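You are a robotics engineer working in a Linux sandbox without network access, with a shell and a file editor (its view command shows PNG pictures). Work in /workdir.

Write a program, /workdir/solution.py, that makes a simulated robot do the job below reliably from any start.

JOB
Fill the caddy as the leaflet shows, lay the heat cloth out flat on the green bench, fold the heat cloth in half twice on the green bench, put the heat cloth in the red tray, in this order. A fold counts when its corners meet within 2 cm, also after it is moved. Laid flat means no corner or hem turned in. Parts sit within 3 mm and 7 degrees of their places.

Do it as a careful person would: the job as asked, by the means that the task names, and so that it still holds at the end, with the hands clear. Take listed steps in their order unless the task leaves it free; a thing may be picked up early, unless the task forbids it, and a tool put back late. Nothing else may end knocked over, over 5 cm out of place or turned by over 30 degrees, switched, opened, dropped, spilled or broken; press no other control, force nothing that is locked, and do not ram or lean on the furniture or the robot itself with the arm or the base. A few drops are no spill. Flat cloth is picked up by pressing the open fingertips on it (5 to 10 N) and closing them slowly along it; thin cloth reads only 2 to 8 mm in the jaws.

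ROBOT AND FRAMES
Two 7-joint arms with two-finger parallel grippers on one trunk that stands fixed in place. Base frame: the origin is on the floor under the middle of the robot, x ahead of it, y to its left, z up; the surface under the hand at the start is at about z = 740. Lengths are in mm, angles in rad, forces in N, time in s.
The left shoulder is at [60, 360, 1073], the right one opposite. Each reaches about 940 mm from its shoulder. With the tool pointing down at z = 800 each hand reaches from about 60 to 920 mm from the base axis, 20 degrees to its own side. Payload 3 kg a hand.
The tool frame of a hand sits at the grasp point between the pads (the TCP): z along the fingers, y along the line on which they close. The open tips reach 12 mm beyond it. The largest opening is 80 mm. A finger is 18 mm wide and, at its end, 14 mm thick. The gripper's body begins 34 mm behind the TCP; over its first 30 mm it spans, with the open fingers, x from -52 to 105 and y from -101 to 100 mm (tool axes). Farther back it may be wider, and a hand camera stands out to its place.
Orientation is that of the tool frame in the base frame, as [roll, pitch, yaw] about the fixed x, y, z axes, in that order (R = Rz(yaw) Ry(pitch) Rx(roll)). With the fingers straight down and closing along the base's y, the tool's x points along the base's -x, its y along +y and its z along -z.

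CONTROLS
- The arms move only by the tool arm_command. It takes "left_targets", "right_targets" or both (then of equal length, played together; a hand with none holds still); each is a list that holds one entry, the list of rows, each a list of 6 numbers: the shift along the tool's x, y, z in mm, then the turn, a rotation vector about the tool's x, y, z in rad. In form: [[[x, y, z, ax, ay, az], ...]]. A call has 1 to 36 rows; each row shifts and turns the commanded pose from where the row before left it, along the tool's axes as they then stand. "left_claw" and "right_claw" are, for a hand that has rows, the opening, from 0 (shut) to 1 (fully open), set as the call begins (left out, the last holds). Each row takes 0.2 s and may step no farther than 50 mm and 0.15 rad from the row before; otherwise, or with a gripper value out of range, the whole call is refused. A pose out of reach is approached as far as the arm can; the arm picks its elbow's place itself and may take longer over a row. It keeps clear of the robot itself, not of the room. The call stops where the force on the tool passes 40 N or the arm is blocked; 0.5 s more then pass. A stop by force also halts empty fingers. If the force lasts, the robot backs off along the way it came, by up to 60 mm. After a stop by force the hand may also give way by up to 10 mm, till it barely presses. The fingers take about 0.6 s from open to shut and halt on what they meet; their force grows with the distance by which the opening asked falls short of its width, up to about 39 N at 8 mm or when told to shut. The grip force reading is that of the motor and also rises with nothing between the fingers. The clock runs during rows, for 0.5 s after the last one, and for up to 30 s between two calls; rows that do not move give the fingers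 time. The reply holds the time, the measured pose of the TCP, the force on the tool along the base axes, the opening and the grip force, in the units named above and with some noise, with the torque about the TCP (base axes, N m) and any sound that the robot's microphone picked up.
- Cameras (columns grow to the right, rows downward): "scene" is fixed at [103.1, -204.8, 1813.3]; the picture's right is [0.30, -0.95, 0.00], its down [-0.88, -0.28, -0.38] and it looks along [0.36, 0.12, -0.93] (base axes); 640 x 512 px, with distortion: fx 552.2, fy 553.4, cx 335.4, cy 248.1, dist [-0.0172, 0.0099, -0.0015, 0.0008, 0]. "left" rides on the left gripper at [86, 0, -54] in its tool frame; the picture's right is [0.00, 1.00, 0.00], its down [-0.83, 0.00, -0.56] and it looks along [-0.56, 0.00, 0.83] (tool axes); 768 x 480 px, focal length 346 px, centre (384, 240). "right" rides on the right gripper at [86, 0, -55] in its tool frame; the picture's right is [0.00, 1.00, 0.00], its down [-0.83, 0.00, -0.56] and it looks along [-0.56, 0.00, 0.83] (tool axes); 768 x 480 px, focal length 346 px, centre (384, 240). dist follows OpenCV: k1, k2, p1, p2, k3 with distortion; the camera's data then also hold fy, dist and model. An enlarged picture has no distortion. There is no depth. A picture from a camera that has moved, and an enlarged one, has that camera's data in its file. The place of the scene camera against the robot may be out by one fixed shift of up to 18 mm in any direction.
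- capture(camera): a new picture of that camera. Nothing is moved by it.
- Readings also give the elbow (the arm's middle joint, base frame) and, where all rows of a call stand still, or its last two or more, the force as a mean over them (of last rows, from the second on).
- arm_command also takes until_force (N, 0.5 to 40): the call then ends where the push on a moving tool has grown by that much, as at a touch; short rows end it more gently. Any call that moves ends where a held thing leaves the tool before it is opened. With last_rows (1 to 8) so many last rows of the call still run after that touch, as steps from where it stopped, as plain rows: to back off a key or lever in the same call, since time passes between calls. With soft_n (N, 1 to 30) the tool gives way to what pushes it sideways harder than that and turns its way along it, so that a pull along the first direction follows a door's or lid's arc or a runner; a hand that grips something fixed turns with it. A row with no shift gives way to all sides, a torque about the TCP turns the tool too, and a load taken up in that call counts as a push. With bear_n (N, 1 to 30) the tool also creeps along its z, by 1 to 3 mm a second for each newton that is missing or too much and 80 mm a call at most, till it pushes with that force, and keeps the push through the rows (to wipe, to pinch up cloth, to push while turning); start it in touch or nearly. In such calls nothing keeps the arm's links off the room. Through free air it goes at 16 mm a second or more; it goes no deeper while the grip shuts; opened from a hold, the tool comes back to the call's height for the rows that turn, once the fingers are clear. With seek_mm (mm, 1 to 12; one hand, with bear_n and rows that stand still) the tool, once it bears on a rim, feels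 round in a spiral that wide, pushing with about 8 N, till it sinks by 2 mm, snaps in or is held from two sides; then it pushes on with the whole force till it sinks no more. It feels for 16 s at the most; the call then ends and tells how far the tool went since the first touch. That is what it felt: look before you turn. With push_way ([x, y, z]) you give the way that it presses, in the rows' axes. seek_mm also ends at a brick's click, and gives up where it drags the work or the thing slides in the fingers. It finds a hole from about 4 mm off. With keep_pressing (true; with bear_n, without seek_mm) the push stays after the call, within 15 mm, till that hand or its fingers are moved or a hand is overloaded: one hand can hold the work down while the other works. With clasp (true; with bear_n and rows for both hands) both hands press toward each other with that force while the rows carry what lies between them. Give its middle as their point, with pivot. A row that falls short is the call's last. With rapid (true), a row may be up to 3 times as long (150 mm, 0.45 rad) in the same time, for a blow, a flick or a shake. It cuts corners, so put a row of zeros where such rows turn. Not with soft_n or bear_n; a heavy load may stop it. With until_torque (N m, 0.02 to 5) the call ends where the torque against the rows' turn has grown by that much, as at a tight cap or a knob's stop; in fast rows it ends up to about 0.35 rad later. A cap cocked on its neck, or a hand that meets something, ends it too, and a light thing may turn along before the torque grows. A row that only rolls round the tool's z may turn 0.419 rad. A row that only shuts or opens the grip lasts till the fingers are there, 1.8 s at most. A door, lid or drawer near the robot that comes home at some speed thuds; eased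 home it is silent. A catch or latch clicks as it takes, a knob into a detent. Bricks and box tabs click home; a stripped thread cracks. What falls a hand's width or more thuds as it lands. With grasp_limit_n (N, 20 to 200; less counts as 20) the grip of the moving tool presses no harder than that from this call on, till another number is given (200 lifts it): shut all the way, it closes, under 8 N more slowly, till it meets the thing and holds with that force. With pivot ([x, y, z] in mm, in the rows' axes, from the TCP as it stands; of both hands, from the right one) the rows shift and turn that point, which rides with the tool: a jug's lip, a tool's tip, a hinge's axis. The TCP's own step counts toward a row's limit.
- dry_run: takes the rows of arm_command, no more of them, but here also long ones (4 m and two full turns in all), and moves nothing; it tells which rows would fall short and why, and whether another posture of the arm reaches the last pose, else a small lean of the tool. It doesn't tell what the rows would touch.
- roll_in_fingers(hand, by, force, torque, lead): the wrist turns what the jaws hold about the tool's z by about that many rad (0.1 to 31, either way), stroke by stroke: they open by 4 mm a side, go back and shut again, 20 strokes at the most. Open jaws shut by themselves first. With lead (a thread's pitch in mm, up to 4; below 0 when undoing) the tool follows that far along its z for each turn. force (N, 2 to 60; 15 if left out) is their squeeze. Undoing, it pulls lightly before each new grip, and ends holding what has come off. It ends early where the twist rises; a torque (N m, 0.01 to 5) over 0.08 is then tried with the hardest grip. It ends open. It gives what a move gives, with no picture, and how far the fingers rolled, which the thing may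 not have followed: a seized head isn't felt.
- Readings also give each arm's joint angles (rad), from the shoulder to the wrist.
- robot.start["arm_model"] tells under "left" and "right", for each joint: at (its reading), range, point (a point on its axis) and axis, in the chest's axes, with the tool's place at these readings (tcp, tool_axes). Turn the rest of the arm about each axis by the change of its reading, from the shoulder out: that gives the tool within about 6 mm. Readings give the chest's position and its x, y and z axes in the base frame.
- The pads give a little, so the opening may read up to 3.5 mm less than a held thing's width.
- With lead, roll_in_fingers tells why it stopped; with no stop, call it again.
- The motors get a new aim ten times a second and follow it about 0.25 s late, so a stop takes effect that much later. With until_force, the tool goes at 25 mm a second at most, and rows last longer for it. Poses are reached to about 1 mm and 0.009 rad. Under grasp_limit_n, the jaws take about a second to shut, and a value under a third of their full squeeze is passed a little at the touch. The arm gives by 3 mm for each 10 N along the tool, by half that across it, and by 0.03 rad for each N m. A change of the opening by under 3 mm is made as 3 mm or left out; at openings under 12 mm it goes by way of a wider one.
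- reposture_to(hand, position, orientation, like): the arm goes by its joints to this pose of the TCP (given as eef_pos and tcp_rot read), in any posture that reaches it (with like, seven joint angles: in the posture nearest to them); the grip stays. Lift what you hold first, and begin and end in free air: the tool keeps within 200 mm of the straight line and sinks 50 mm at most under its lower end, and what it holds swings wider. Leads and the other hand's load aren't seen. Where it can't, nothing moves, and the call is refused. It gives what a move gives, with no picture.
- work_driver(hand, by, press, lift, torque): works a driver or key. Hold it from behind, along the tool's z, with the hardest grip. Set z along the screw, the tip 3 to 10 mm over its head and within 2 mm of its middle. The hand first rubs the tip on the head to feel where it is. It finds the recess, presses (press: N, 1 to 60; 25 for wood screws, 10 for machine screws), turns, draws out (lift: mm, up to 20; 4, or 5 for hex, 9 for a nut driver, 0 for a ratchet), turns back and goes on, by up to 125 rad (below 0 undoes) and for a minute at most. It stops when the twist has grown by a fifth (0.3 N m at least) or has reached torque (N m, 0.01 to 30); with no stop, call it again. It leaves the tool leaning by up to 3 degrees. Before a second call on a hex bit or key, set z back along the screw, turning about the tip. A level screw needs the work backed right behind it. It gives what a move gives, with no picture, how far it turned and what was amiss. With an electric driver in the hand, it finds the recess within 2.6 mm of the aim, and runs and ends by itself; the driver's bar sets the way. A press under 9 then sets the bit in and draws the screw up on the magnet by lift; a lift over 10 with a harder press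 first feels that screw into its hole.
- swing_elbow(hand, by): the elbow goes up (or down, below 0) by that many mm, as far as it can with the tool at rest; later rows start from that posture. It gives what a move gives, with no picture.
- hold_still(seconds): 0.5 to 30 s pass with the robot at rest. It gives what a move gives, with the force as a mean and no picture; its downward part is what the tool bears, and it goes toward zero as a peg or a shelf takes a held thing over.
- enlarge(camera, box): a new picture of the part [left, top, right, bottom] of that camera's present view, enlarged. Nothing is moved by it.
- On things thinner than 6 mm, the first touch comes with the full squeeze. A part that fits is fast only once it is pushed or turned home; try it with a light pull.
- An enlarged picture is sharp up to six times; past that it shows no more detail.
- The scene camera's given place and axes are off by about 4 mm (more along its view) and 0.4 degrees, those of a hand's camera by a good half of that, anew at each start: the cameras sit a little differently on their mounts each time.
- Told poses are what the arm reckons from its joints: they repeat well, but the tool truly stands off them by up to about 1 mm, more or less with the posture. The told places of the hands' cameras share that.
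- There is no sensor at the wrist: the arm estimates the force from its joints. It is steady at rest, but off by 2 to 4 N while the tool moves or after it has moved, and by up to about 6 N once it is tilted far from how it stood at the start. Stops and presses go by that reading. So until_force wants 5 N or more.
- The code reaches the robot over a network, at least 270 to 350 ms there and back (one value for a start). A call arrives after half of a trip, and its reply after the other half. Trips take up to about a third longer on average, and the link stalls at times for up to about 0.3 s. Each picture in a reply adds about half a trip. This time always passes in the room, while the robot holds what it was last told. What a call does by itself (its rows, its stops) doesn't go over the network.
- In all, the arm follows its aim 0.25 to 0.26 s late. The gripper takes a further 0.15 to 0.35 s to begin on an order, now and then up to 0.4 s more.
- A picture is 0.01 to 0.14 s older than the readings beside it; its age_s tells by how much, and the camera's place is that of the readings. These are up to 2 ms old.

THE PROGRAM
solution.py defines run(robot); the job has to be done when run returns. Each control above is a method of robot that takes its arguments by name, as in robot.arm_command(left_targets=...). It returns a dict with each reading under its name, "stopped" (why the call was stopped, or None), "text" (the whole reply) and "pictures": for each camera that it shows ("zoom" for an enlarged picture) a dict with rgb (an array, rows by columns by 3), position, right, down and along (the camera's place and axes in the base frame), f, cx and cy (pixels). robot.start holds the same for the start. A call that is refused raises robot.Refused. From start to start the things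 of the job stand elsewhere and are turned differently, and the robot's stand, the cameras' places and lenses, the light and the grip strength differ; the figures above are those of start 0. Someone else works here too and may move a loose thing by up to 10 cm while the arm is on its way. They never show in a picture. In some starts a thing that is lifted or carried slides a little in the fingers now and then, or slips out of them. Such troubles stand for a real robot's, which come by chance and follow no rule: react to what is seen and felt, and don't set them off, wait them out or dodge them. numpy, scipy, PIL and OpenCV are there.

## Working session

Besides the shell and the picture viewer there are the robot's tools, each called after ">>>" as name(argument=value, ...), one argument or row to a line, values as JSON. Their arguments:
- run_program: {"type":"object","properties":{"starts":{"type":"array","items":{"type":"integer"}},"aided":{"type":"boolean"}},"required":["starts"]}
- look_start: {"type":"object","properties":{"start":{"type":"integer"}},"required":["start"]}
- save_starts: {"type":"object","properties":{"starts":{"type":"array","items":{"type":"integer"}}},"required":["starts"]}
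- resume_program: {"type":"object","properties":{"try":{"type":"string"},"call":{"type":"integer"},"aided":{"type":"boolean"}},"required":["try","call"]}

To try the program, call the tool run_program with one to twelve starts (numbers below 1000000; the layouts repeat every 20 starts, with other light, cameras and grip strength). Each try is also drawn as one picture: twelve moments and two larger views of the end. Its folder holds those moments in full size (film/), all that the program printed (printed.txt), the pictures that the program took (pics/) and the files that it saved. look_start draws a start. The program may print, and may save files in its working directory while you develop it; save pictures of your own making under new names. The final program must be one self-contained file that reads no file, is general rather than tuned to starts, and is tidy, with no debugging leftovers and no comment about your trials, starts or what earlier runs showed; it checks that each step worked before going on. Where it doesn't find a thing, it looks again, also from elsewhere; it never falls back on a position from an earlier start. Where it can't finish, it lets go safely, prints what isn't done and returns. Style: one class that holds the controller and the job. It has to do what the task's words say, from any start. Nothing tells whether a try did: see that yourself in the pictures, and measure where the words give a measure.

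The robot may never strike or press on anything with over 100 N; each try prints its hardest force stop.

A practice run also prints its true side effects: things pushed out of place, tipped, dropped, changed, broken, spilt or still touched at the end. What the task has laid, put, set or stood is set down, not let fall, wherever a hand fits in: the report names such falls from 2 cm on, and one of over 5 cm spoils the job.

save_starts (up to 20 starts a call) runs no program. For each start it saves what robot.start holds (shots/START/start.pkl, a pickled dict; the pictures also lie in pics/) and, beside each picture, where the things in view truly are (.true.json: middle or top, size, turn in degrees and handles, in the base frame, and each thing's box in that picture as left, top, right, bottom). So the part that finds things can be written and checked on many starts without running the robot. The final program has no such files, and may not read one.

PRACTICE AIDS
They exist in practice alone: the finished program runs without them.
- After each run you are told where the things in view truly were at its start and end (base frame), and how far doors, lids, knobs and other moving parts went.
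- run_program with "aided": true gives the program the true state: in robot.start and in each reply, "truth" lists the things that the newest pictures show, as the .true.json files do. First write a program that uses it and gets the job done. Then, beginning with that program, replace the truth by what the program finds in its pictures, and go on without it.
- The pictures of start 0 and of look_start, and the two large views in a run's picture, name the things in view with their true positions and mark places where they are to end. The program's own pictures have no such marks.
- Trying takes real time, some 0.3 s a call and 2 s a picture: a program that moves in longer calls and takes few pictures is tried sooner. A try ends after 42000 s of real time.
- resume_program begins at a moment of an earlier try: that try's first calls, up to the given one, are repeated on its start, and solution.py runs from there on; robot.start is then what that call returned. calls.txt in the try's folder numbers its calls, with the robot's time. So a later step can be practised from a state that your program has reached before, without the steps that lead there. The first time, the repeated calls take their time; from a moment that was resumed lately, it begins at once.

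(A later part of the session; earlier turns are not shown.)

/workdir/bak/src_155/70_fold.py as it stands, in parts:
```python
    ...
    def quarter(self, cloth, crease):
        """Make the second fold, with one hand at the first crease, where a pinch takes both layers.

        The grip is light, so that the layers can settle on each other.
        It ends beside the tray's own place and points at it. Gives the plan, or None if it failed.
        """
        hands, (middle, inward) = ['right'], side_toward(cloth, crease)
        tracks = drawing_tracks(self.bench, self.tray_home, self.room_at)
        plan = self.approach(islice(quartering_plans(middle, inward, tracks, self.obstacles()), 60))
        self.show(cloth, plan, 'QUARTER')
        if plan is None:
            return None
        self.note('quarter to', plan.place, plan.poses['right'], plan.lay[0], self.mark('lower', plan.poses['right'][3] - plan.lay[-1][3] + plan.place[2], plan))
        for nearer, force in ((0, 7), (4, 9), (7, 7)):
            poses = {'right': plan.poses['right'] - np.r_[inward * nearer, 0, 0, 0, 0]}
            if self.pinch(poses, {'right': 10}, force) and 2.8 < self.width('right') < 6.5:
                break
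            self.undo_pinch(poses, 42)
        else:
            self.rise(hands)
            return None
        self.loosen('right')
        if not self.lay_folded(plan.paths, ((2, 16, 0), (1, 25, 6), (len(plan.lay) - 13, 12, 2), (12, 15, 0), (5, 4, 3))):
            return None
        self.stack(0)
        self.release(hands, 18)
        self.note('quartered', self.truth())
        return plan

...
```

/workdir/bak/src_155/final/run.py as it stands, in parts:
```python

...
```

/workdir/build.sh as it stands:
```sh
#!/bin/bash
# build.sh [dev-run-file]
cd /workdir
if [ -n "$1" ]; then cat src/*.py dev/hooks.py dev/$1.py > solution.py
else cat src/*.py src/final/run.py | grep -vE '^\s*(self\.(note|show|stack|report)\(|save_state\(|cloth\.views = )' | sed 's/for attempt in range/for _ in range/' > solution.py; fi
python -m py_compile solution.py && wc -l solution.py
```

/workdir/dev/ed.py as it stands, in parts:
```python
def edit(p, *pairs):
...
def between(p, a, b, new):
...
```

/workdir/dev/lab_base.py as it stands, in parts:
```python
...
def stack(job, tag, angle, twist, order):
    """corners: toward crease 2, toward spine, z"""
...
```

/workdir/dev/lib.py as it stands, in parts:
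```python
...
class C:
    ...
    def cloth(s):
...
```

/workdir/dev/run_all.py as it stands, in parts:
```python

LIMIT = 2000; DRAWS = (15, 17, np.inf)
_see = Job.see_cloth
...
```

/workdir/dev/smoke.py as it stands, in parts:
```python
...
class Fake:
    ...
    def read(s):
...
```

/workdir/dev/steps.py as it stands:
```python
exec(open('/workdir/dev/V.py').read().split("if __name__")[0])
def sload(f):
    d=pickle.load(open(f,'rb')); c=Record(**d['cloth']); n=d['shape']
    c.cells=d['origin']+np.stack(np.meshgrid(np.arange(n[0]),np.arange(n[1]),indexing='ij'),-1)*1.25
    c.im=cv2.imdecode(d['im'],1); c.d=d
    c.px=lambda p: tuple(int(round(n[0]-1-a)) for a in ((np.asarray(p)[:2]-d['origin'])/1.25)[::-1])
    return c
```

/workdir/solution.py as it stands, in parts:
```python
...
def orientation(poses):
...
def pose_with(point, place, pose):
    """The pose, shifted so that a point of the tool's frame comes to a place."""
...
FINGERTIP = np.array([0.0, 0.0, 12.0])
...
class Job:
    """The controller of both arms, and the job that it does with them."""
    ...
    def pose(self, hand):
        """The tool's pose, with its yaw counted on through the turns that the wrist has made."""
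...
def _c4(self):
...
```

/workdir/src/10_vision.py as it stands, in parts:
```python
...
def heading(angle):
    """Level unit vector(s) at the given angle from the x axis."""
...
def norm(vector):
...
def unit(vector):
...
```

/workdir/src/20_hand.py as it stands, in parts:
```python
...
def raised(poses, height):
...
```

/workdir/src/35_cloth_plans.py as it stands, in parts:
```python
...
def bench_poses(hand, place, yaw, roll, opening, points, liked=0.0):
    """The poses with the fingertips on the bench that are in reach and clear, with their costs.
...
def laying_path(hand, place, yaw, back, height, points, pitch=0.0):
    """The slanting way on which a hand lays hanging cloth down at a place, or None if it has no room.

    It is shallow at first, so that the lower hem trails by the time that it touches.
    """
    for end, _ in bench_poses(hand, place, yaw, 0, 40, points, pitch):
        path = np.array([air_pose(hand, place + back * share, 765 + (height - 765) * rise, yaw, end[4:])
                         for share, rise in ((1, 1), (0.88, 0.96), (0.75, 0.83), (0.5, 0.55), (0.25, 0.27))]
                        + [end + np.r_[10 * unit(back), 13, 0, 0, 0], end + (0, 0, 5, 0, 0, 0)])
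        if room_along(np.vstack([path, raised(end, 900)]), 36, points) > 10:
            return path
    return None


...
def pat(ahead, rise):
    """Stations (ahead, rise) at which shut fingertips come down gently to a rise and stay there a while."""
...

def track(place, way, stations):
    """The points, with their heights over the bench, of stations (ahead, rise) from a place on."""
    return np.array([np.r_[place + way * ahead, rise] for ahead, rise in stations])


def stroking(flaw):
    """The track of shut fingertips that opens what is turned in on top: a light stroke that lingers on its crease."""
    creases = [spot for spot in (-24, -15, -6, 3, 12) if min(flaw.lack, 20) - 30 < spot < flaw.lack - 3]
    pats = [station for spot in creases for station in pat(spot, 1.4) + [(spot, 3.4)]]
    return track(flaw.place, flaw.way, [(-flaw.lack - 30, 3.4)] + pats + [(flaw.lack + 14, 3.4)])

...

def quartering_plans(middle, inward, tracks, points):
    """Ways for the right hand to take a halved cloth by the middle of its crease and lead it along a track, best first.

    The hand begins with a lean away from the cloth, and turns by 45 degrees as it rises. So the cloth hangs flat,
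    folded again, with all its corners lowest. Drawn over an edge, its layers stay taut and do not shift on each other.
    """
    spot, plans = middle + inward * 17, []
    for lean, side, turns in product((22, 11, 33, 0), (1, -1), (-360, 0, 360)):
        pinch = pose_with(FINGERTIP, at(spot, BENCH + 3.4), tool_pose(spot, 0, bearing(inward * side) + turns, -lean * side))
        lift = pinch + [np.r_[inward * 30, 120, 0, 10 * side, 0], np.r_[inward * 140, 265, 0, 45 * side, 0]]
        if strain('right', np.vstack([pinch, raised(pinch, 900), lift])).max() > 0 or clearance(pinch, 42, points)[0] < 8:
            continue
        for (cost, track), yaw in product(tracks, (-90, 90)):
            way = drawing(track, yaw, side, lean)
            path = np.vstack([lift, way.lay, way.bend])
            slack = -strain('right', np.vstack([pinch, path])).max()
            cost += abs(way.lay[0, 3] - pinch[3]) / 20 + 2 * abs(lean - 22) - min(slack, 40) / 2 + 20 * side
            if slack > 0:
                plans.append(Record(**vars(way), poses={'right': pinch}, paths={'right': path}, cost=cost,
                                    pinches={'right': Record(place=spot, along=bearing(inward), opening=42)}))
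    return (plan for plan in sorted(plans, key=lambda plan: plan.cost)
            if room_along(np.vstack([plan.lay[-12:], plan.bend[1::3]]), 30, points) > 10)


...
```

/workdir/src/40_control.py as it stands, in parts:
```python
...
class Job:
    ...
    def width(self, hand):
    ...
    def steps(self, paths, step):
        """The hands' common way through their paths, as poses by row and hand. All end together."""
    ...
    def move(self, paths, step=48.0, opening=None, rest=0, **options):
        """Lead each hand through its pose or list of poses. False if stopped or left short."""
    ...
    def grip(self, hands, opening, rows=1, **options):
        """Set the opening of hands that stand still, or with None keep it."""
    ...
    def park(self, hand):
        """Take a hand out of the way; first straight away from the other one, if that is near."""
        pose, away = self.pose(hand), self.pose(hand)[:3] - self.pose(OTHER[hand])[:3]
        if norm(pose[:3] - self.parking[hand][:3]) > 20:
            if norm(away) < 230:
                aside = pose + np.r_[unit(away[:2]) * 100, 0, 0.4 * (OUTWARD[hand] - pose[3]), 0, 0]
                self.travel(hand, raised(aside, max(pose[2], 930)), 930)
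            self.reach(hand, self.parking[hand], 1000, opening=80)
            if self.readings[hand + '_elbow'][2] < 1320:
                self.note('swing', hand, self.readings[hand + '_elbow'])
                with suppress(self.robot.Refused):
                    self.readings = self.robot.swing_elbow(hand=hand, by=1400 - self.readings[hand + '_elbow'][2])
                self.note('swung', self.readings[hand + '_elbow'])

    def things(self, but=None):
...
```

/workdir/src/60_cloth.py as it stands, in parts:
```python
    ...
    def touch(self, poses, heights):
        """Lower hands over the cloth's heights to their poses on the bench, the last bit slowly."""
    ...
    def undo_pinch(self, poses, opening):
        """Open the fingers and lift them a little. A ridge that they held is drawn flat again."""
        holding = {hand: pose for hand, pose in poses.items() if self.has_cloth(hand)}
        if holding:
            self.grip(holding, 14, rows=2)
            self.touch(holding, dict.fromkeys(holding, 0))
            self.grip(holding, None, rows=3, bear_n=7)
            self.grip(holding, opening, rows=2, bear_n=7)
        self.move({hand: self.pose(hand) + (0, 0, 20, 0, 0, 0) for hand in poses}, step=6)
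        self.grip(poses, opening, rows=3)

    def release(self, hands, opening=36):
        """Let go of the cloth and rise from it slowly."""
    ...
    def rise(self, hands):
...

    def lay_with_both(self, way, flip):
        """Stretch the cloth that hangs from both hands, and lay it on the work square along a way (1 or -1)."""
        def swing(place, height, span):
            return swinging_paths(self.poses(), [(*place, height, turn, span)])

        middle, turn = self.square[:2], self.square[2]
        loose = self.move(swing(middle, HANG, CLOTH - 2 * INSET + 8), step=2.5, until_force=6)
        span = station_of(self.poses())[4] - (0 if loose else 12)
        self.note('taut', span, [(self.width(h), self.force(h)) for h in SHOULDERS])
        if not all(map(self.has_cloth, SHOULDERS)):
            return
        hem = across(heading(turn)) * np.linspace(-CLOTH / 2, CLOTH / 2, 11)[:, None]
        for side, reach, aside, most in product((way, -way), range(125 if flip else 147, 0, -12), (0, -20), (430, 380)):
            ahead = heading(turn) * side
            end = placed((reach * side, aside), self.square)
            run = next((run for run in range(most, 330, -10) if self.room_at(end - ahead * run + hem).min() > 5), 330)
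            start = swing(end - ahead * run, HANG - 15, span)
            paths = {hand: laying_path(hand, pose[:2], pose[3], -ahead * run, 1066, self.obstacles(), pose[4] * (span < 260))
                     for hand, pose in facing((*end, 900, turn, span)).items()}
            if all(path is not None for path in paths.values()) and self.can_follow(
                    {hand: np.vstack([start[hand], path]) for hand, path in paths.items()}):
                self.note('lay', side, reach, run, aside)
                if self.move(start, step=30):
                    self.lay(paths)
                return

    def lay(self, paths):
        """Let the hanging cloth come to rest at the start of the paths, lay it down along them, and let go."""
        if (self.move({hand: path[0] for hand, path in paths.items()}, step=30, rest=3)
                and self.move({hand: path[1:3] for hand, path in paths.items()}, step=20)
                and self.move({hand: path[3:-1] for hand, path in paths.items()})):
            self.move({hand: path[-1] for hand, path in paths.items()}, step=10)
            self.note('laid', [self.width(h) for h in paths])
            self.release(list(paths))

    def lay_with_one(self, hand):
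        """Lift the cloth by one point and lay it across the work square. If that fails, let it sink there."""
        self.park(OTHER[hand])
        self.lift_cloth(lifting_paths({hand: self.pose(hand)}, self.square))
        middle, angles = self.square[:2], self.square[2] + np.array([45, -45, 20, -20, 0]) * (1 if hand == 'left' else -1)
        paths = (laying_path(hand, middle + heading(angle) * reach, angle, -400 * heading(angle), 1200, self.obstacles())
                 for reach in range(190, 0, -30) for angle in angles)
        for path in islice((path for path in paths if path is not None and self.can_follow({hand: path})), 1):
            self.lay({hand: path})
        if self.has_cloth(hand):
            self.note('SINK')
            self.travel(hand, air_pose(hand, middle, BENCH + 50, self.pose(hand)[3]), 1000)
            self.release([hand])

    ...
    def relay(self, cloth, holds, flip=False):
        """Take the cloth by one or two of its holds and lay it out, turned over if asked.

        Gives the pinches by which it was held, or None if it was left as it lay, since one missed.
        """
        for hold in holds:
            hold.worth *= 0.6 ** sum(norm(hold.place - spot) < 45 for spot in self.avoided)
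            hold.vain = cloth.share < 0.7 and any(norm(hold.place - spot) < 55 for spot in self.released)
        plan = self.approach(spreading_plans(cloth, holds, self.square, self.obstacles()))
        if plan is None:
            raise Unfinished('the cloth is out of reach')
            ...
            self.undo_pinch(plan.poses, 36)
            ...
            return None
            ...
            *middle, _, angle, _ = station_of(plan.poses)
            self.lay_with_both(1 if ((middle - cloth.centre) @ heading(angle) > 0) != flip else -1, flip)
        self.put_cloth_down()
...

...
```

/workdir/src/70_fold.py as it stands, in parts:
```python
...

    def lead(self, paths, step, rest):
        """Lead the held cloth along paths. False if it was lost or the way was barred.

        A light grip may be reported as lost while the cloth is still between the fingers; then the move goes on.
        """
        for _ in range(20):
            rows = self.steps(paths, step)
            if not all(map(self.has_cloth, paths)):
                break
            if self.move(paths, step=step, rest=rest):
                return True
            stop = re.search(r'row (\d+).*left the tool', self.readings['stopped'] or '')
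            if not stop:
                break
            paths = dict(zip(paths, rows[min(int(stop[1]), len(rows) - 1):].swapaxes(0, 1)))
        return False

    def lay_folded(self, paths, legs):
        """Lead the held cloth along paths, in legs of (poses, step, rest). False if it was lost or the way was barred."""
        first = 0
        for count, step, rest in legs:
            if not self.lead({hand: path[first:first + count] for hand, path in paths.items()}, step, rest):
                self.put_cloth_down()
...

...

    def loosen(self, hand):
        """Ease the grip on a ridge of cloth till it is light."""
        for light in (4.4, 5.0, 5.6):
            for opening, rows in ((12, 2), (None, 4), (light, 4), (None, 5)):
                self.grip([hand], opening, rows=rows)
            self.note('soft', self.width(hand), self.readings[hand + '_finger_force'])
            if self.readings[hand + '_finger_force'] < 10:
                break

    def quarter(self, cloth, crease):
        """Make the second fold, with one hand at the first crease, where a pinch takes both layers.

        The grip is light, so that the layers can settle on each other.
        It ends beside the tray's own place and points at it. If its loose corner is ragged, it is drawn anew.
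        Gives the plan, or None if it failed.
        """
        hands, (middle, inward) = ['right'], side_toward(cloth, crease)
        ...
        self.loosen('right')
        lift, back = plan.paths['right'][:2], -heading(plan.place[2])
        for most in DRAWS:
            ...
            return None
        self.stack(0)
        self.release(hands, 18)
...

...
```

View /workdir/v/m.png

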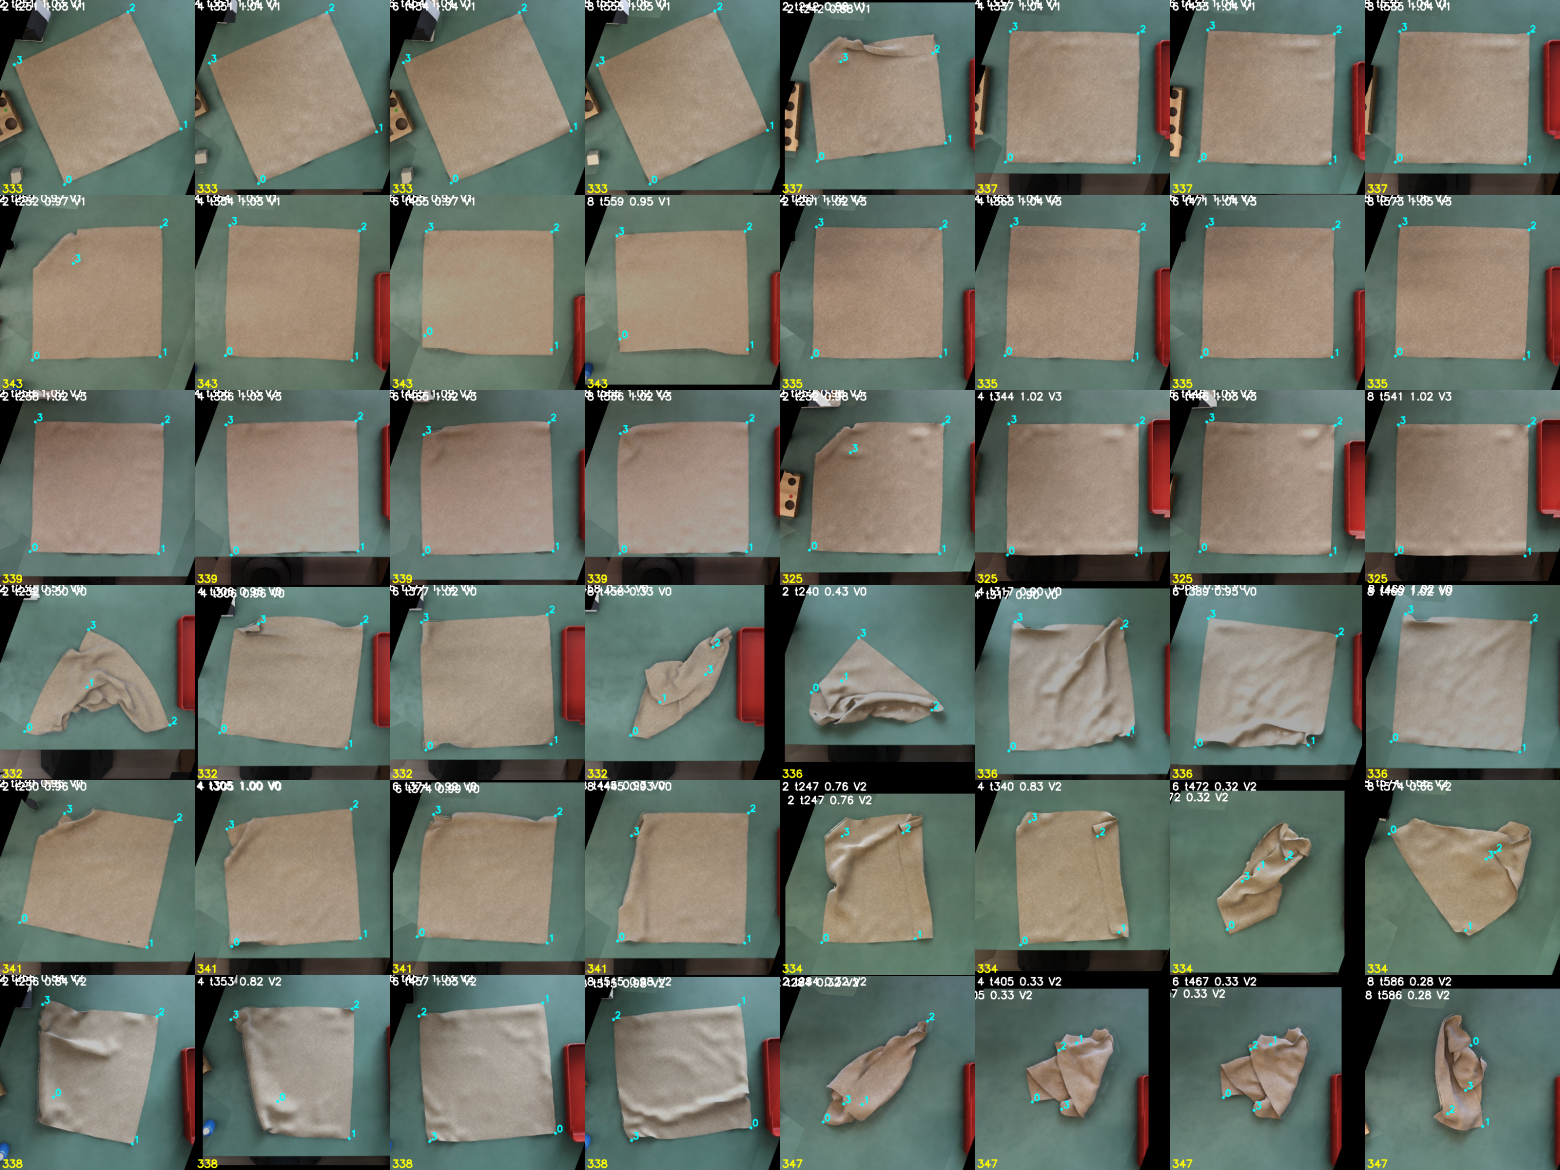

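```bash
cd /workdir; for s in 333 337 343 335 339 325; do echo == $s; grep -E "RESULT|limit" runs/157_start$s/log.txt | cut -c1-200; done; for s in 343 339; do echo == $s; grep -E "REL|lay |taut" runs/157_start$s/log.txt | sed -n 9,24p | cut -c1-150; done
```

```text
== 333
[251] RESULT V1 1.03 True []
[272] grip ('stopped in row 1 (right hand): the force on the tool passed its limit at 50 N (the readings are from after the stop); the commanded pose is now the measured one', [('left', ([303.7, -62.2
[351] RESULT V1 1.04 True []
[454] RESULT V1 1.04 True []
[476] grip ('stopped in row 1 (right hand): the force on the tool passed its limit at 56 N (the readings are from after the stop); the commanded pose is now the measured one', [('left', ([306.8, -55.5
[555] RESULT V1 1.05 True []
== 337
[242] RESULT V1 0.88 False 
[337] RESULT V1 1.04 True []
[433] RESULT V1 1.04 True []
[455] grip ('stopped in row 1 (right hand): the force on the tool passed its limit at 43 N (the readings are from after the stop); the commanded pose is now the measured one', [('left', ([417.2,   1.7
[535] RESULT V1 1.04 True []
== 343
[252] RESULT V1 0.97 False [(([664.,  69.]), 68, 13, 'T'), (([654.,  81.]), 48, 12, 'T'), (([679.,  56.]), 44, 12, 'T')]
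[354] RESULT V1 1.03 True []
[455] RESULT V1 0.97 False [(([416.,  15.]), 21, 14, 'T'), (([725., -28.]), 22, 5, '')]
[559] RESULT V1 0.95 False [(([356., -58.]), 28, 15, 'T')]
== 335
[261] RESULT V3 1.02 True []
[363] RESULT V3 1.04 True []
[471] RESULT V3 1.04 True []
[573] RESULT V3 1.05 True []
== 339
[258] RESULT V3 1.02 True []
[356] RESULT V3 1.03 True []
[465] RESULT V3 1.02 False [(([746.,  33.]), 17, 7, ''), (([751.,   9.]), 14, 15, 'T')]
[566] RESULT V3 1.02 False [(([699.,  21.]), 19, 12, 'T'), (([702.,   7.]), 8, 15, 'T'), (([681.,  32.]), 6, 15, 'T')]
== 325
[252] RESULT V3 0.98 False [(([665.,  -0.]), 58, 11, 'T'), (([646.,  21.]), 36, 10, 'T'), (([682., -17.]), 36, 9, 'T')]
[344] RESULT V3 1.02 True []
[446] RESULT V3 1.03 True []
[541] RESULT V3 1.02 True []
== 343
[286] taut 287.2 [(2.3, ([ 0.4, -1. ,  0.1])), (2.7, ([ 3. ,  1.5, -0.2]))]
[286] lay -1 147 430 0
[296] REL high [(0, ([ -9., -20.]), (18.0)), (1, ([-9., 21.]), (10.0))]
[298] REL low [(0, ([  1., -20.]), (10.0)), (1, ([ 1., 21.]), (3.0))]
[311] REL opened [(0, ([ -8., -17.]), (1.0)), (1, ([ 8., 21.]), (2.0))]
[315] REL risen [(0, ([  2., -19.]), (5.0)), (1, ([16., 20.]), (3.0))]
[319] REL pressed [(0, ([  1., -19.]), (1.0)), (1, ([18., 20.]), (1.0))]
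[326] REL end [(0, ([ 36., -19.]), (2.0)), (1, ([49., 18.]), (1.0))]
[386] taut 288.0 [(2.3, ([-0.3, -1. ,  0.9])), (2.3, ([2.3, 2.8, 1.1]))]
[386] lay 1 147 430 0
[396] REL high [(3, ([-11.,  19.]), (17.0)), (2, ([-10., -22.]), (11.0))]
[398] REL low [(3, ([ 1., 18.]), (11.0)), (2, ([  1., -22.]), (3.0))]
[412] REL opened [(3, ([-1., 18.]), (1.0)), (2, ([  5., -22.]), (1.0))]
[416] REL risen [(3, ([13., 16.]), (1.0)), (2, ([ 11., -21.]), (1.0))]
[420] REL pressed [(3, ([13., 16.]), (1.0)), (2, ([ 13., -20.]), (1.0))]
[428] REL end [(3, ([45., 18.]), (1.0)), (2, ([ 44., -20.]), (1.0))]
== 339
[290] taut 313.0 [(2.3, ([ 0. , -1.3, -1.8])), (1.6, ([1.3, 1.4, 0.2]))]
[290] lay -1 147 400 0
[300] REL high [(0, ([-10.,  -3.]), (12.0)), (1, ([-10.,  11.]), (16.0))]
[302] REL low [(0, ([ 0., -5.]), (3.0)), (1, ([-1.,  9.]), (9.0))]
[312] REL opened [(0, ([9., 2.]), (2.0)), (1, ([-11.,  14.]), (8.0))]
[316] REL risen [(0, ([12.,  2.]), (1.0)), (1, ([ 5., 14.]), (6.0))]
[321] REL pressed [(0, ([15.,  3.]), (1.0)), (1, ([ 6., 14.]), (2.0))]
[328] REL end [(0, ([47.,  4.]), (1.0)), (1, ([37., 14.]), (3.0))]
[395] taut 312.8 [(2.3, ([-0.5, -0.4, -1.6])), (2.7, ([2. , 0.8, 0.6]))]
[395] lay 1 147 430 0
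[406] REL high [(3, ([-8., 13.]), (11.0)), (2, ([-10.,  -7.]), (11.0))]
[407] REL low [(3, ([ 1., 10.]), (3.0)), (2, ([ 1., -9.]), (5.0))]
[422] REL opened [(3, ([-23.,   8.]), (9.0)), (2, ([11., -8.]), (1.0))]
[426] REL risen [(3, ([-2.,  8.]), (9.0)), (2, ([21., -3.]), (1.0))]
[430] REL pressed [(3, ([-9., -0.]), (1.0)), (2, ([27.,  0.]), (1.0))]
[438] REL end [(3, ([26., 10.]), (7.0)), (2, ([58.,  1.]), (1.0))]
```

```bash
cd /workdir && for d in runs/15[0-6]_start*; do python - $d <<'P'
import sys,re
L=open(sys.argv[1]+'/log.txt').read()
for seg in L.split('quarter to')[1:]:
    seg=seg.split('quartered')[0].split('ATTEMPT')[0]
    p=re.findall(r"pinch \[\('right', \([\d.]+\), ([\d.]+), ([\d.]+)",seg.split('soft')[0]); s=re.findall(r'soft ([\d.]+) ([\d.]+)',seg); k=re.search(r'stack \d (.*)',seg)
    if s: print(sys.argv[1][5:].replace('_start',':'),p[-1][0],' '.join('/'.join(x) for x in s),'|',k and re.sub(' +',' ',k[1]))
P
done; grep -n -B1 -A12 '"right_claw": 0.15' runs/156_start341/calls.txt | head -5 | cut -c1-200; head -3 runs/156_start341/calls.txt | cut -c1-200
```

```text
151:240 3.9 4.7/19.9 | None
152:300 3.4 4.8/11.6 4.9/7.0 | 45 [-1 0 3 -7] [-4 0 -1 4] [0 2 3 6] 12 11 5.4
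152:301 3.4 5.3/6.6 | -45 [1 0 3 0] [0 0 1 4] [0 2 3 6] 8 5 4.6
152:302 3.8 5.0/5.0 | -45 [-2 0 7 5] [ 2 0 -10 -8] [ 0 2 4 18] 22 15 4.5
152:303 3.2 5.1/5.8 | 45 [-11 0 3 -10] [ 4 0 -13 -2] [0 0 3 6] 23 22 4.3
152:306 3.9 5.6/4.8 | -45 [1 0 3 0] [ 4 0 -1 3] [0 2 3 4] 6 5 4.5
152:307 4.0 5.7/4.4 | 45 [-4 0 2 -9] [-1 0 -8 0] [ 0 6 7 18] 19 13 5.0
152:309 3.9 5.7/4.0 | -45 [-1 0 10 2] [ 6 0 -9 -9] [ 0 4 5 19] 25 18 4.9
152:310 3.6 5.9/6.7 | 45 [-3 0 -2 -7] [ 5 0 8 15] [ 6 7 8 12] 18 17 5.6
152:313 3.0 5.2/4.3 | 45 [-6 0 -1 -6] [11 0 0 5] [ 0 5 10 14] 16 13 4.4
155:320 3.1 5.1/7.4 | 45 [ -6 0 -3 -13] [-5 0 -5 7] [ 0 2 3 11] 18 17 3.9
155:321 3.4 5.3/5.0 | -45 [-5 0 8 1] [ 0 0 -10 -5] [ 0 6 9 19] 21 16 4.8
155:322 3.0 4.8/10.7 5.7/2.8 | -45 [-1 0 5 -4] [ 2 0 -12 -8] [ 0 1 11 18] 21 15 5.4
155:323 3.4 4.8/9.8 | 45 [-20 0 1 -20] [16 0 -3 7] [0 0 7 7] 29 28 4.2
155:324 3.9 5.6/4.8 | -45 [-1 0 2 0] [5 0 0 4] [0 1 2 7] 7 6 4.8
155:325 4.2 5.8/2.8 | -45 [ 3 0 8 -1] [ 5 0 -7 0] [ 0 2 3 19] 20 13 4.8
155:325 4.6 5.8/4.7 | -45 [ 0 0 -7 -3] [ 1 0 -17 -4] [ 0 2 3 18] 20 19 4.4
155:326 3.0 5.0/9.3 | -45 [1 0 7 4] [ 4 0 -2 1] [0 2 3 3] 9 9 5.0
155:327 4.3 6.1/4.3 | 45 [ 5 0 -11 -2] [ -4 0 -24 -7] [ 3 4 3 16] 26 26 4.9
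155:328 3.5 5.3/5.4 | -45 [ 4 0 1 -1] [2 0 2 6] [0 2 3 4] 7 6 4.4
155:329 3.2 5.0/11.0 5.8/3.5 | -45 [-1 0 3 -1] [ 4 0 -5 -2] [2 2 2 5] 10 10 5.1
155:330 3.6 5.0/3.2 | 45 [ -6 0 -11 -15] [3 0 7 7] [ 0 2 4 15] 21 17 5.0
155:331 4.3 5.9/3.9 | -45 [ 8 0 12 -4] [ -2 0 -11 8] [0 1 2 3] 25 25 4.3
156:332 3.6 5.5/5.0 | -45 [-31 0 2 -14] [23 0 2 10] [0 0 2 1] 39 39 4.2
156:333 3.2 4.9/4.4 | 45 [ -7 0 7 -11] [ 1 0 -10 2] [0 1 5 7] 21 21 4.0
156:334 3.7 5.4/4.0 | -45 [ 5 0 2 -3] [-1 0 1 4] [0 2 9 8] 12 9 4.8
156:335 3.6 3.4/44.4 5.3/8.4 | 45 [ -44 0 -189 -303] [-69 0 27 42] [-737 -732 -740 -740] 306 306 5.1
156:336 4.0 5.5/5.0 | -45 [-9 0 3 -3] [ 9 0 -4 -1] [ 0 17 14 25] 28 18 4.2
156:339 3.5 5.5/7.2 | None
156:340 4.0 5.4/3.7 | 45 [18 0 5 9] [-5 0 -6 6] [ 0 1 2 19] 24 19 4.0
156:341 3.0 3.3/22.9 5.2/0.8 | -45 [-19 0 33 29] [15 0 9 27] [0 0 0 0] 53 53 5.2
1 1.2 s hold_still
2 1.5 s capture
3 2.0 s capture
```

```bash
cd /workdir && ls runs/157_start333/film | head -20; python -c "
import cv2
im=cv2.imread('runs/157_start333/film.png'); print(im.shape); h=im.shape[0]
cv2.imwrite('v/m.png', cv2.resize(im[int(h*0.55):], None, fx=0.8, fy=0.8, interpolation=cv2.INTER_AREA))"
```

```text
00_0s.png
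01_60s.png
02_98s.png
03_144s.png
04_197s.png
05_235s.png
06_308s.png
07_379s.png
08_427s.png
09_496s.png
10_516s.png
11_555s.png
(1000, 1280, 3)
```

View /workdir/v/m.png

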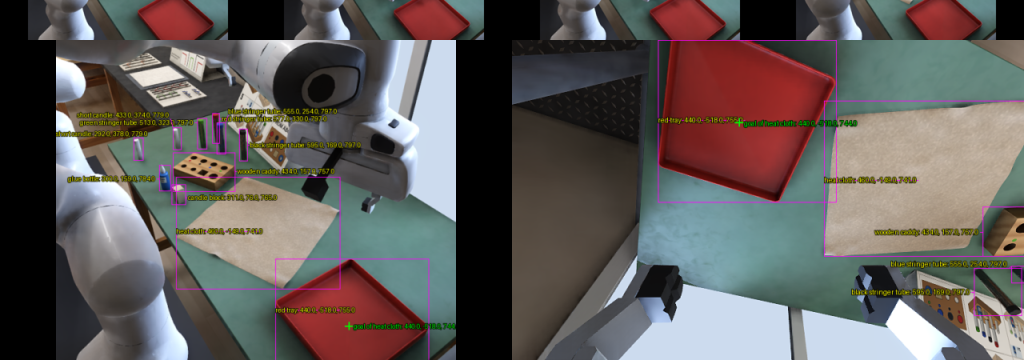

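```bash
cd /workdir && cp -r src bak/src_156 && cat > /tmp/e.py <<'E'
exec(open('dev/ed.py').read())
edit('src/35_cloth_plans.py',
("((1, 1), (0.88, 0.96), (0.75, 0.83), (0.5, 0.55), (0.25, 0.27))", "((1, 1), (0.92, 0.96), (0.66, 0.85), (0.45, 0.55), (0.22, 0.26))"),
("It is shallow at first, so that the lower hem trails by the time that it touches.", "It is shallow at first, so that the lower hem trails and is not rolled under."),
("bench_poses(hand, place, yaw, 0, 40, points, pitch):", "bench_poses(hand, place, yaw, 0, 54, points, pitch):"),
("""def track(place, way, stations):
    \"\"\"The points, with their heights over the bench, of stations (ahead, rise) from a place on.\"\"\"
    return np.array([np.r_[place + way * ahead, rise] for ahead, rise in stations])
""", """def track(place, way, stations):
    \"\"\"The points, with their heights over the bench, of stations (ahead, rise) from a place on.\"\"\"
    return np.array([np.r_[place + way * ahead, rise] for ahead, rise in stations])


def smoothing_path(pose, way):
    \"\"\"The way of shut fingertips that presses a hem flat which was let go at a pose, and draws the cloth taut.\"\"\"
    stations = [(-10, 22), (-12, 12), (-17, 6)] + pat(-20, 0.7) + [(12, 0.9), (12, 0.9)]
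    return pose + np.pad(track(0, way, stations), ((0, 0), (0, 3)))
"""))
edit('src/60_cloth.py',
("self.touch(holding, dict.fromkeys(holding, 0))", "self.touch(holding, dict.fromkeys(holding, -4))"),
("self.grip(holding, 14, rows=2)", "self.grip(holding, 13, rows=2)"),
("range(125 if flip else 147, 0, -12)", "range(124, 0, -12)"),
("""    def lay_with_both(self, way, flip):
        \"\"\"Stretch the cloth that hangs from both hands, and lay it on the work square along a way (1 or -1).\"\"\"
""", """    def lay_with_both(self, hem_side, flip):
        \"\"\"Stretch the cloth that hangs from both hands and lay it on the work square, turned over if asked.

        The pinched hem is on its far side (1) or its near one (-1).
        \"\"\"
"""),
("        for side, reach, aside, most in product((way, -way),", "        way = -hem_side if flip else hem_side\n        for side, reach, aside, most in product((way, -way),"),
("""                self.note('lay', side, reach, run, aside)
                if self.move(start, step=30):
                    self.lay(paths)
""", """                self.note('lay', side, reach, run, aside, side != hem_side)
                if self.move(start, step=30):
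                    self.lay(paths, side == hem_side)
"""),
("self.lay({hand: path})", "self.lay({hand: path}, False)"),
("self.lay_with_both(1 if ((middle - cloth.centre) @ heading(angle) > 0) != flip else -1, flip)", "self.lay_with_both(1 if (middle - cloth.centre) @ heading(angle) > 0 else -1, flip)"),
("""    def lay(self, paths):
        \"\"\"Let the hanging cloth come to rest at the start of the paths, lay it down along them, and let go.\"\"\"
""", """    def lay(self, paths, hem_ahead):
        \"\"\"Let the hanging cloth come to rest at the start of the paths, lay it down along them, and let go.

        A pinched hem that is ahead would fall under the cloth. So it is drawn out and pressed flat.
        \"\"\"
"""),
("""            self.note('laid', [self.width(h) for h in paths])
            self.release(list(paths))
""", """            self.note('laid', [self.width(h) for h in paths])
            if hem_ahead:
                ends = {hand: path[-1] - (0, 0, 5, 0, 0, 0) for hand, path in paths.items()}
                self.undo_pinch(ends, 54)
                self.grip(ends, 0, rows=2)
                self.move({hand: smoothing_path(end, unit((end - paths[hand][-2])[:2])) for hand, end in ends.items()},
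                          step=4, until_force=25)
            else:
                self.grip(paths, 36, rows=2)
            self.rise(paths)
"""))
edit('src/40_control.py',
("""            if self.readings[hand + '_elbow'][2] < 1320:
                self.note('swing', hand, self.readings[hand + '_elbow'])
                with suppress(self.robot.Refused):
                    self.readings = self.robot.swing_elbow(hand=hand, by=1400 - self.readings[hand + '_elbow'][2])
                self.note('swung', self.readings[hand + '_elbow'])
""", """            self.raise_elbow(hand)

    def raise_elbow(self, hand):
        if self.readings[hand + '_elbow'][2] < 1320:
            self.note('swing', hand, self.readings[hand + '_elbow'])
            with suppress(self.robot.Refused):
                self.readings = self.robot.swing_elbow(hand=hand, by=1400 - self.readings[hand + '_elbow'][2])
            self.note('swung', self.readings[hand + '_elbow'])
"""))
between('src/70_fold.py', "    def lead(self", "    def lay_folded", '''    def lead(self, paths, step, rest):
        """Lead the held cloth along paths. False if it was lost or the way was barred.

        A light grip may be reported as lost while the cloth is still between the fingers; then the move goes on.
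        Where an arm falls short, it goes on with its elbow raised.
        """
        for _ in range(12):
            rows = self.steps(paths, step)
            if not all(map(self.has_cloth, paths)):
                break
            if self.move(paths, step=step, rest=rest):
                return True
            if 'out of reach' in self.readings['text']:
                for hand in paths:
                    self.raise_elbow(hand)
            elif 'left the tool' not in self.readings['text']:
                break
            reached = norm(rows - list(map(self.pose, paths))).sum(1).argmin()
            paths = dict(zip(paths, rows[min(reached + 1, len(rows) - 1):].swapaxes(0, 1)))
        return False

''')
between('src/70_fold.py', "    def loosen(self", "    def quarter", '''    def loosen(self, hand):
        """Ease the grip on a ridge of cloth till it is light."""
        for _ in range(3):
            self.grip([hand], 12, rows=6)
            self.grip([hand], 4.4, rows=4)
            self.readings = self.robot.hold_still(seconds=2)
            self.note('soft', self.width(hand), self.readings[hand + '_finger_force'])
            if self.readings[hand + '_finger_force'] < 14:
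                break

''')
between('src/70_fold.py', "        lift, back = plan.paths", "        self.stack(0)", '''        legs = (2, 16, 0), (1, 25, 6), (len(plan.lay) - 13, 12, 2), (12, 15, 0), (5, 4, 3)
        if not self.lay_folded(plan.paths, legs):
            return None
''')
edit('src/70_fold.py', ("""        It ends beside the tray's own place and points at it. If its loose corner is ragged, it is drawn anew.
        Gives the plan, or None if it failed.
""", """        It ends beside the tray's own place and points at it. Gives the plan, or None if it failed.
"""))
E
python /tmp/e.py; cat dev/ed.py; diff bak/src_155/70_fold.py src/70_fold.py | head -120
```

```text
def edit(p, *pairs):
    p='/workdir/'+(p if '/' in p else 'src/'+p); s=open(p).read()
    for a,b in pairs:
        assert s.count(a)==1,(p,a,s.count(a)); s=s.replace(a,b)
    open(p,'w').write(s)
def between(p, a, b, new):
    p='/workdir/'+(p if '/' in p else 'src/'+p); s=open(p).read(); i=s.index(a); j=s.index(b,i+1) if b else len(s)
    open(p,'w').write(s[:i]+new+s[j:])
7a8
>         Where an arm falls short, it goes on with its elbow raised.
9c10
<         for _ in range(20):
---
>         for _ in range(12):
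15,16c16,19
<             stop = re.search(r'row (\d+).*left the tool', self.readings['stopped'] or '')
<             if not stop:
---
>             if 'out of reach' in self.readings['text']:
>                 for hand in paths:
>                     self.raise_elbow(hand)
>             elif 'left the tool' not in self.readings['text']:
18c21,22
<             paths = dict(zip(paths, rows[min(int(stop[1]), len(rows) - 1):].swapaxes(0, 1)))
---
>             reached = norm(rows - list(map(self.pose, paths))).sum(1).argmin()
>             paths = dict(zip(paths, rows[min(reached + 1, len(rows) - 1):].swapaxes(0, 1)))
37c41,42
<         plan = self.approach(halving_plans(find_middles(cloth)[0], self.free_room, self.obstacles()))
---
>         held = unit(sum((place - cloth.centre for place in self.released), np.zeros(2)))
>         plan = self.approach(halving_plans(find_middles(cloth)[0], held, self.free_room, self.obstacles()))
60,62c65,68
<         for light in (4.4, 5.0, 5.6):
<             for opening, rows in ((12, 2), (None, 4), (light, 4), (None, 5)):
<                 self.grip([hand], opening, rows=rows)
---
>         for _ in range(3):
>             self.grip([hand], 12, rows=6)
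>             self.grip([hand], 4.4, rows=4)
>             self.readings = self.robot.hold_still(seconds=2)
64c70
<             if self.readings[hand + '_finger_force'] < 10:
---
>             if self.readings[hand + '_finger_force'] < 14:
89c95,96
<         if not self.lay_folded(plan.paths, ((2, 16, 0), (1, 25, 6), (len(plan.lay) - 13, 12, 2), (12, 15, 0), (5, 4, 3))):
---
>         legs = (2, 16, 0), (1, 25, 6), (len(plan.lay) - 13, 12, 2), (12, 15, 0), (5, 4, 3)
>         if not self.lay_folded(plan.paths, legs):
136c143
<         self.slide_tray(np.clip(self.tray_home[1] + 128 - min(corner[1], foot[1] + 46 * outward[1]), 0, 52))
---
>         self.slide_tray(np.clip(self.tray_home[1] + 136 - min(corner[1], foot[1] + 46 * outward[1]), 0, 52))
160c167
<         They push its left wall, or, for a short way back, its right one from outside.
---
>         They push its left wall, or, for a short way back, its right one from outside, leaning away from the hand rail.
167,170c174,178
<             start, end, clear = (tool_pose(placed((0, wall - 11 * way + y), self.tray), BENCH + 26, self.tray[2] + 90)
<                                  for y in (-14 * way, shift, shift - 8 * way))
<             self.park('left')
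<             self.reach('right', raised(start, 830), 950, 70)
---
>             start, end, clear = (tool_pose(placed((0, wall - 11 * way + y), self.tray), BENCH + 26, self.tray[2] + 90,
>                                            18 * (wall < 0)) for y in (-14 * way, shift, shift - 8 * way))
>             for hand in SHOULDERS:
>                 self.park(hand)
>             self.reach('right', raised(start, 830), 930, 70)
```

```bash
cd /workdir && cat > /tmp/e.py <<'E'
exec(open('dev/ed.py').read())
edit('70_fold.py', ("""            self.grip([hand], 12, rows=6)
            self.grip([hand], 4.4, rows=4)
            self.readings = self.robot.hold_still(seconds=2)
""", """            for opening in (12, 4.4):
                self.grip([hand], opening, rows=3)
                self.readings = self.robot.hold_still(seconds=1.5)
"""))
E
python /tmp/e.py; grep -n "\bre\.\|^import\|^from" src/*.py
sed -i 's/; DRAWS.*//' dev/run_all.py
(sed 's/^LIMIT = 2000/LIMIT = 1100/' dev/run_all.py; cat <<'E'
START = int(os.getcwd().split('start')[-1]) if 'start' in os.getcwd() else 0
_lf = Job.lay_folded
def hang(self, tag):
    X = _c4(self); I, B, A = self.inner, self.lower, {0, 1, 2, 3}
    if X is None:
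        self.robot.capture(camera='right'); X = [np.array(t['own_corners']) for t in self.robot.last_truth if 'own_corners' in t][0]
    order = [list(s)[0] for s in ((A - I) & B, I & B, I - B, A - I - B)]
    p = self.pose('right'); a = 90 if len(self.qplan.lay) > 14 else 0; X = X[order] - p[:3] - orientation(p).apply(FINGERTIP)
    self.note('hang', tag, (X[:, :2] @ heading(a)).round(), (X[:, :2] @ heading(a + 2 * self.qplan.twist)).round(), X[:, 2].round(), self.width('right'))
def lay_folded(self, paths, legs):
    if len(paths) > 1: return _lf(self, paths, legs)
    P = paths['right']; n = legs[2][0]
    def go(a, b, step, rest): return _lf(self, {'right': P[a:b]}, [(b - a, step, rest)])
    if not (go(0, 2, 16, 0) and go(2, 3, 25, 6)): return False
    hang(self, 'top')
    if not go(3, 3 + n, 12, 2): return False
    hang(self, 'low')
    if START in ROCK:
        p = P[2 + n]; tip = p[:3] + orientation(p).apply(FINGERTIP)
        self.lead({'right': np.array([pose_with(FINGERTIP, tip, p + (0, 0, 0, 0, d, 0)) for d in (-22, 20, -15, 12, -7, 0)])}, 12, 4); hang(self, 'rocked')
    if not go(3 + n, 7 + n, 15, 0): return False
    hang(self, 'straight')
    if not go(7 + n, 15 + n, 15, 0): return False
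    self.stack(1)
    return go(15 + n, 20 + n, 4, 3)
Job.lay_folded = lay_folded
ROCK = (363, 355, 370, 373)
E
) > dev/run_draws.py; sed -i '/^import re$/d' src/10_vision.py; ./build.sh run_draws; python -m pyflakes solution.py 2>/dev/null | head; B=run_draws Q=1 timeout 500 python dev/smoke.py $(cat dev/layout_runs.txt | awk '{print $1,$2}') 2>&1 | cut -c1-150 | tail -4
```

```text
src/10_vision.py:5:import re
src/10_vision.py:6:from contextlib import suppress
src/10_vision.py:7:from itertools import combinations, islice, product
src/10_vision.py:8:from types import SimpleNamespace as Record
src/10_vision.py:10:import cv2
src/10_vision.py:11:import numpy as np
src/10_vision.py:12:from scipy.ndimage import binary_fill_holes, map_coordinates, minimum_filter1d
src/10_vision.py:13:from scipy.optimize import least_squares
src/10_vision.py:14:from scipy.spatial import KDTree
src/10_vision.py:15:from scipy.spatial.transform import Rotation
2542 solution.py
                      ~~~~~~~~~~~^^^^^^^^^^^^^^^^^^^^^^
  File "<string>", line 2245, in quarter
  File "<string>", line 2219, in loosen
AttributeError: 'Fake' object has no attribute 'hold_still'
```

```bash
cd /workdir && grep -n "class Fake" -A8 dev/smoke.py | cut -c1-200
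```

```text
4:class Fake:
5-    Refused=KeyError; start={}
6-    def __init__(s): s.p={h:PARKED[h].copy() for h in PARKED}; s.w={h:80 for h in PARKED}; s.t=0
7-    def read(s):
8-        r=dict(t=s.t,stopped=None,text='')
9-        for h,p in s.p.items():
10-            r.update({h+'_eef_pos':p[:3].copy(),h+'_tcp_rot':orientation(p).as_euler('xyz'),h+'_gripper_width':s.w[h],h+'_finger_force':20,h+'_elbow':[0,0,1400],h+'_wrist_force':[0,0,0],h+'_wrist_t
11-                      h+'_joint angles':[0]*6+[np.radians(p[3]-bearing(wrist_offset(h,p)))*(1 if h=='left' else -1)]})
12-        return r
```

```bash
cd /workdir && sed -i '7i\    def hold_still(s,**k): return s.read()' dev/smoke.py && B=run_all Q=1 timeout 550 python dev/smoke.py $(cat dev/layout_runs.txt) 2>&1 | cut -c1-9,150-260 | tail -21; ./build.sh run_draws
```

```text
2515 solu
start240 ) [  -6.  -18. -134.] [90, 14, 0] 3.3
start221  -5.   -4. -135.] [90, 0, 0] 3.1
start242 .   -5. -135.] [90, 0, 0] 3.0
start243   -5.  -19. -135.] [90, 14, 0] 3.3
start244 4)) [  -5.   -5. -135.] [90, 0, 0] 3.4
start205 4)) [  -6.  -45. -134.] [90, 42, 0] 4.4
start226  [  -5.   -5. -135.] [90, 0, 0] 3.4
start247 77)) [  -5.  -19. -135.] [90, 14, 0] 3.4
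start208 .   -4. -135.] [90, 0, 0] 3.4
start209 .   -5. -135.] [90, 0, 0] 2.7
start230 ) [  -5.  -19. -135.] [90, 14, 0] 2.7
start231 .   -5. -135.] [90, 0, 0] 3.3
start252  -5.  -34. -135.] [90, 29, 0] 3.5
start233 77)) [  -5.  -19. -135.] [90, 14, 0] 4.1
start234  -4.   -5. -135.] [90, 0, 0] 2.8
start235   -5.  -19. -135.] [90, 14, 0] 4.1
start176 8)) [  -5.   -4. -135.] [90, 0, 0] 3.0
start257 9)) [  -5.  -49. -135.] [90, 44, 0] 4.5
start258  -5.  -34. -135.] [90, 29, 0] 3.8
start259  -6.   -4. -134.] [90, 0, 0] 2.8
2542 solution.py
```

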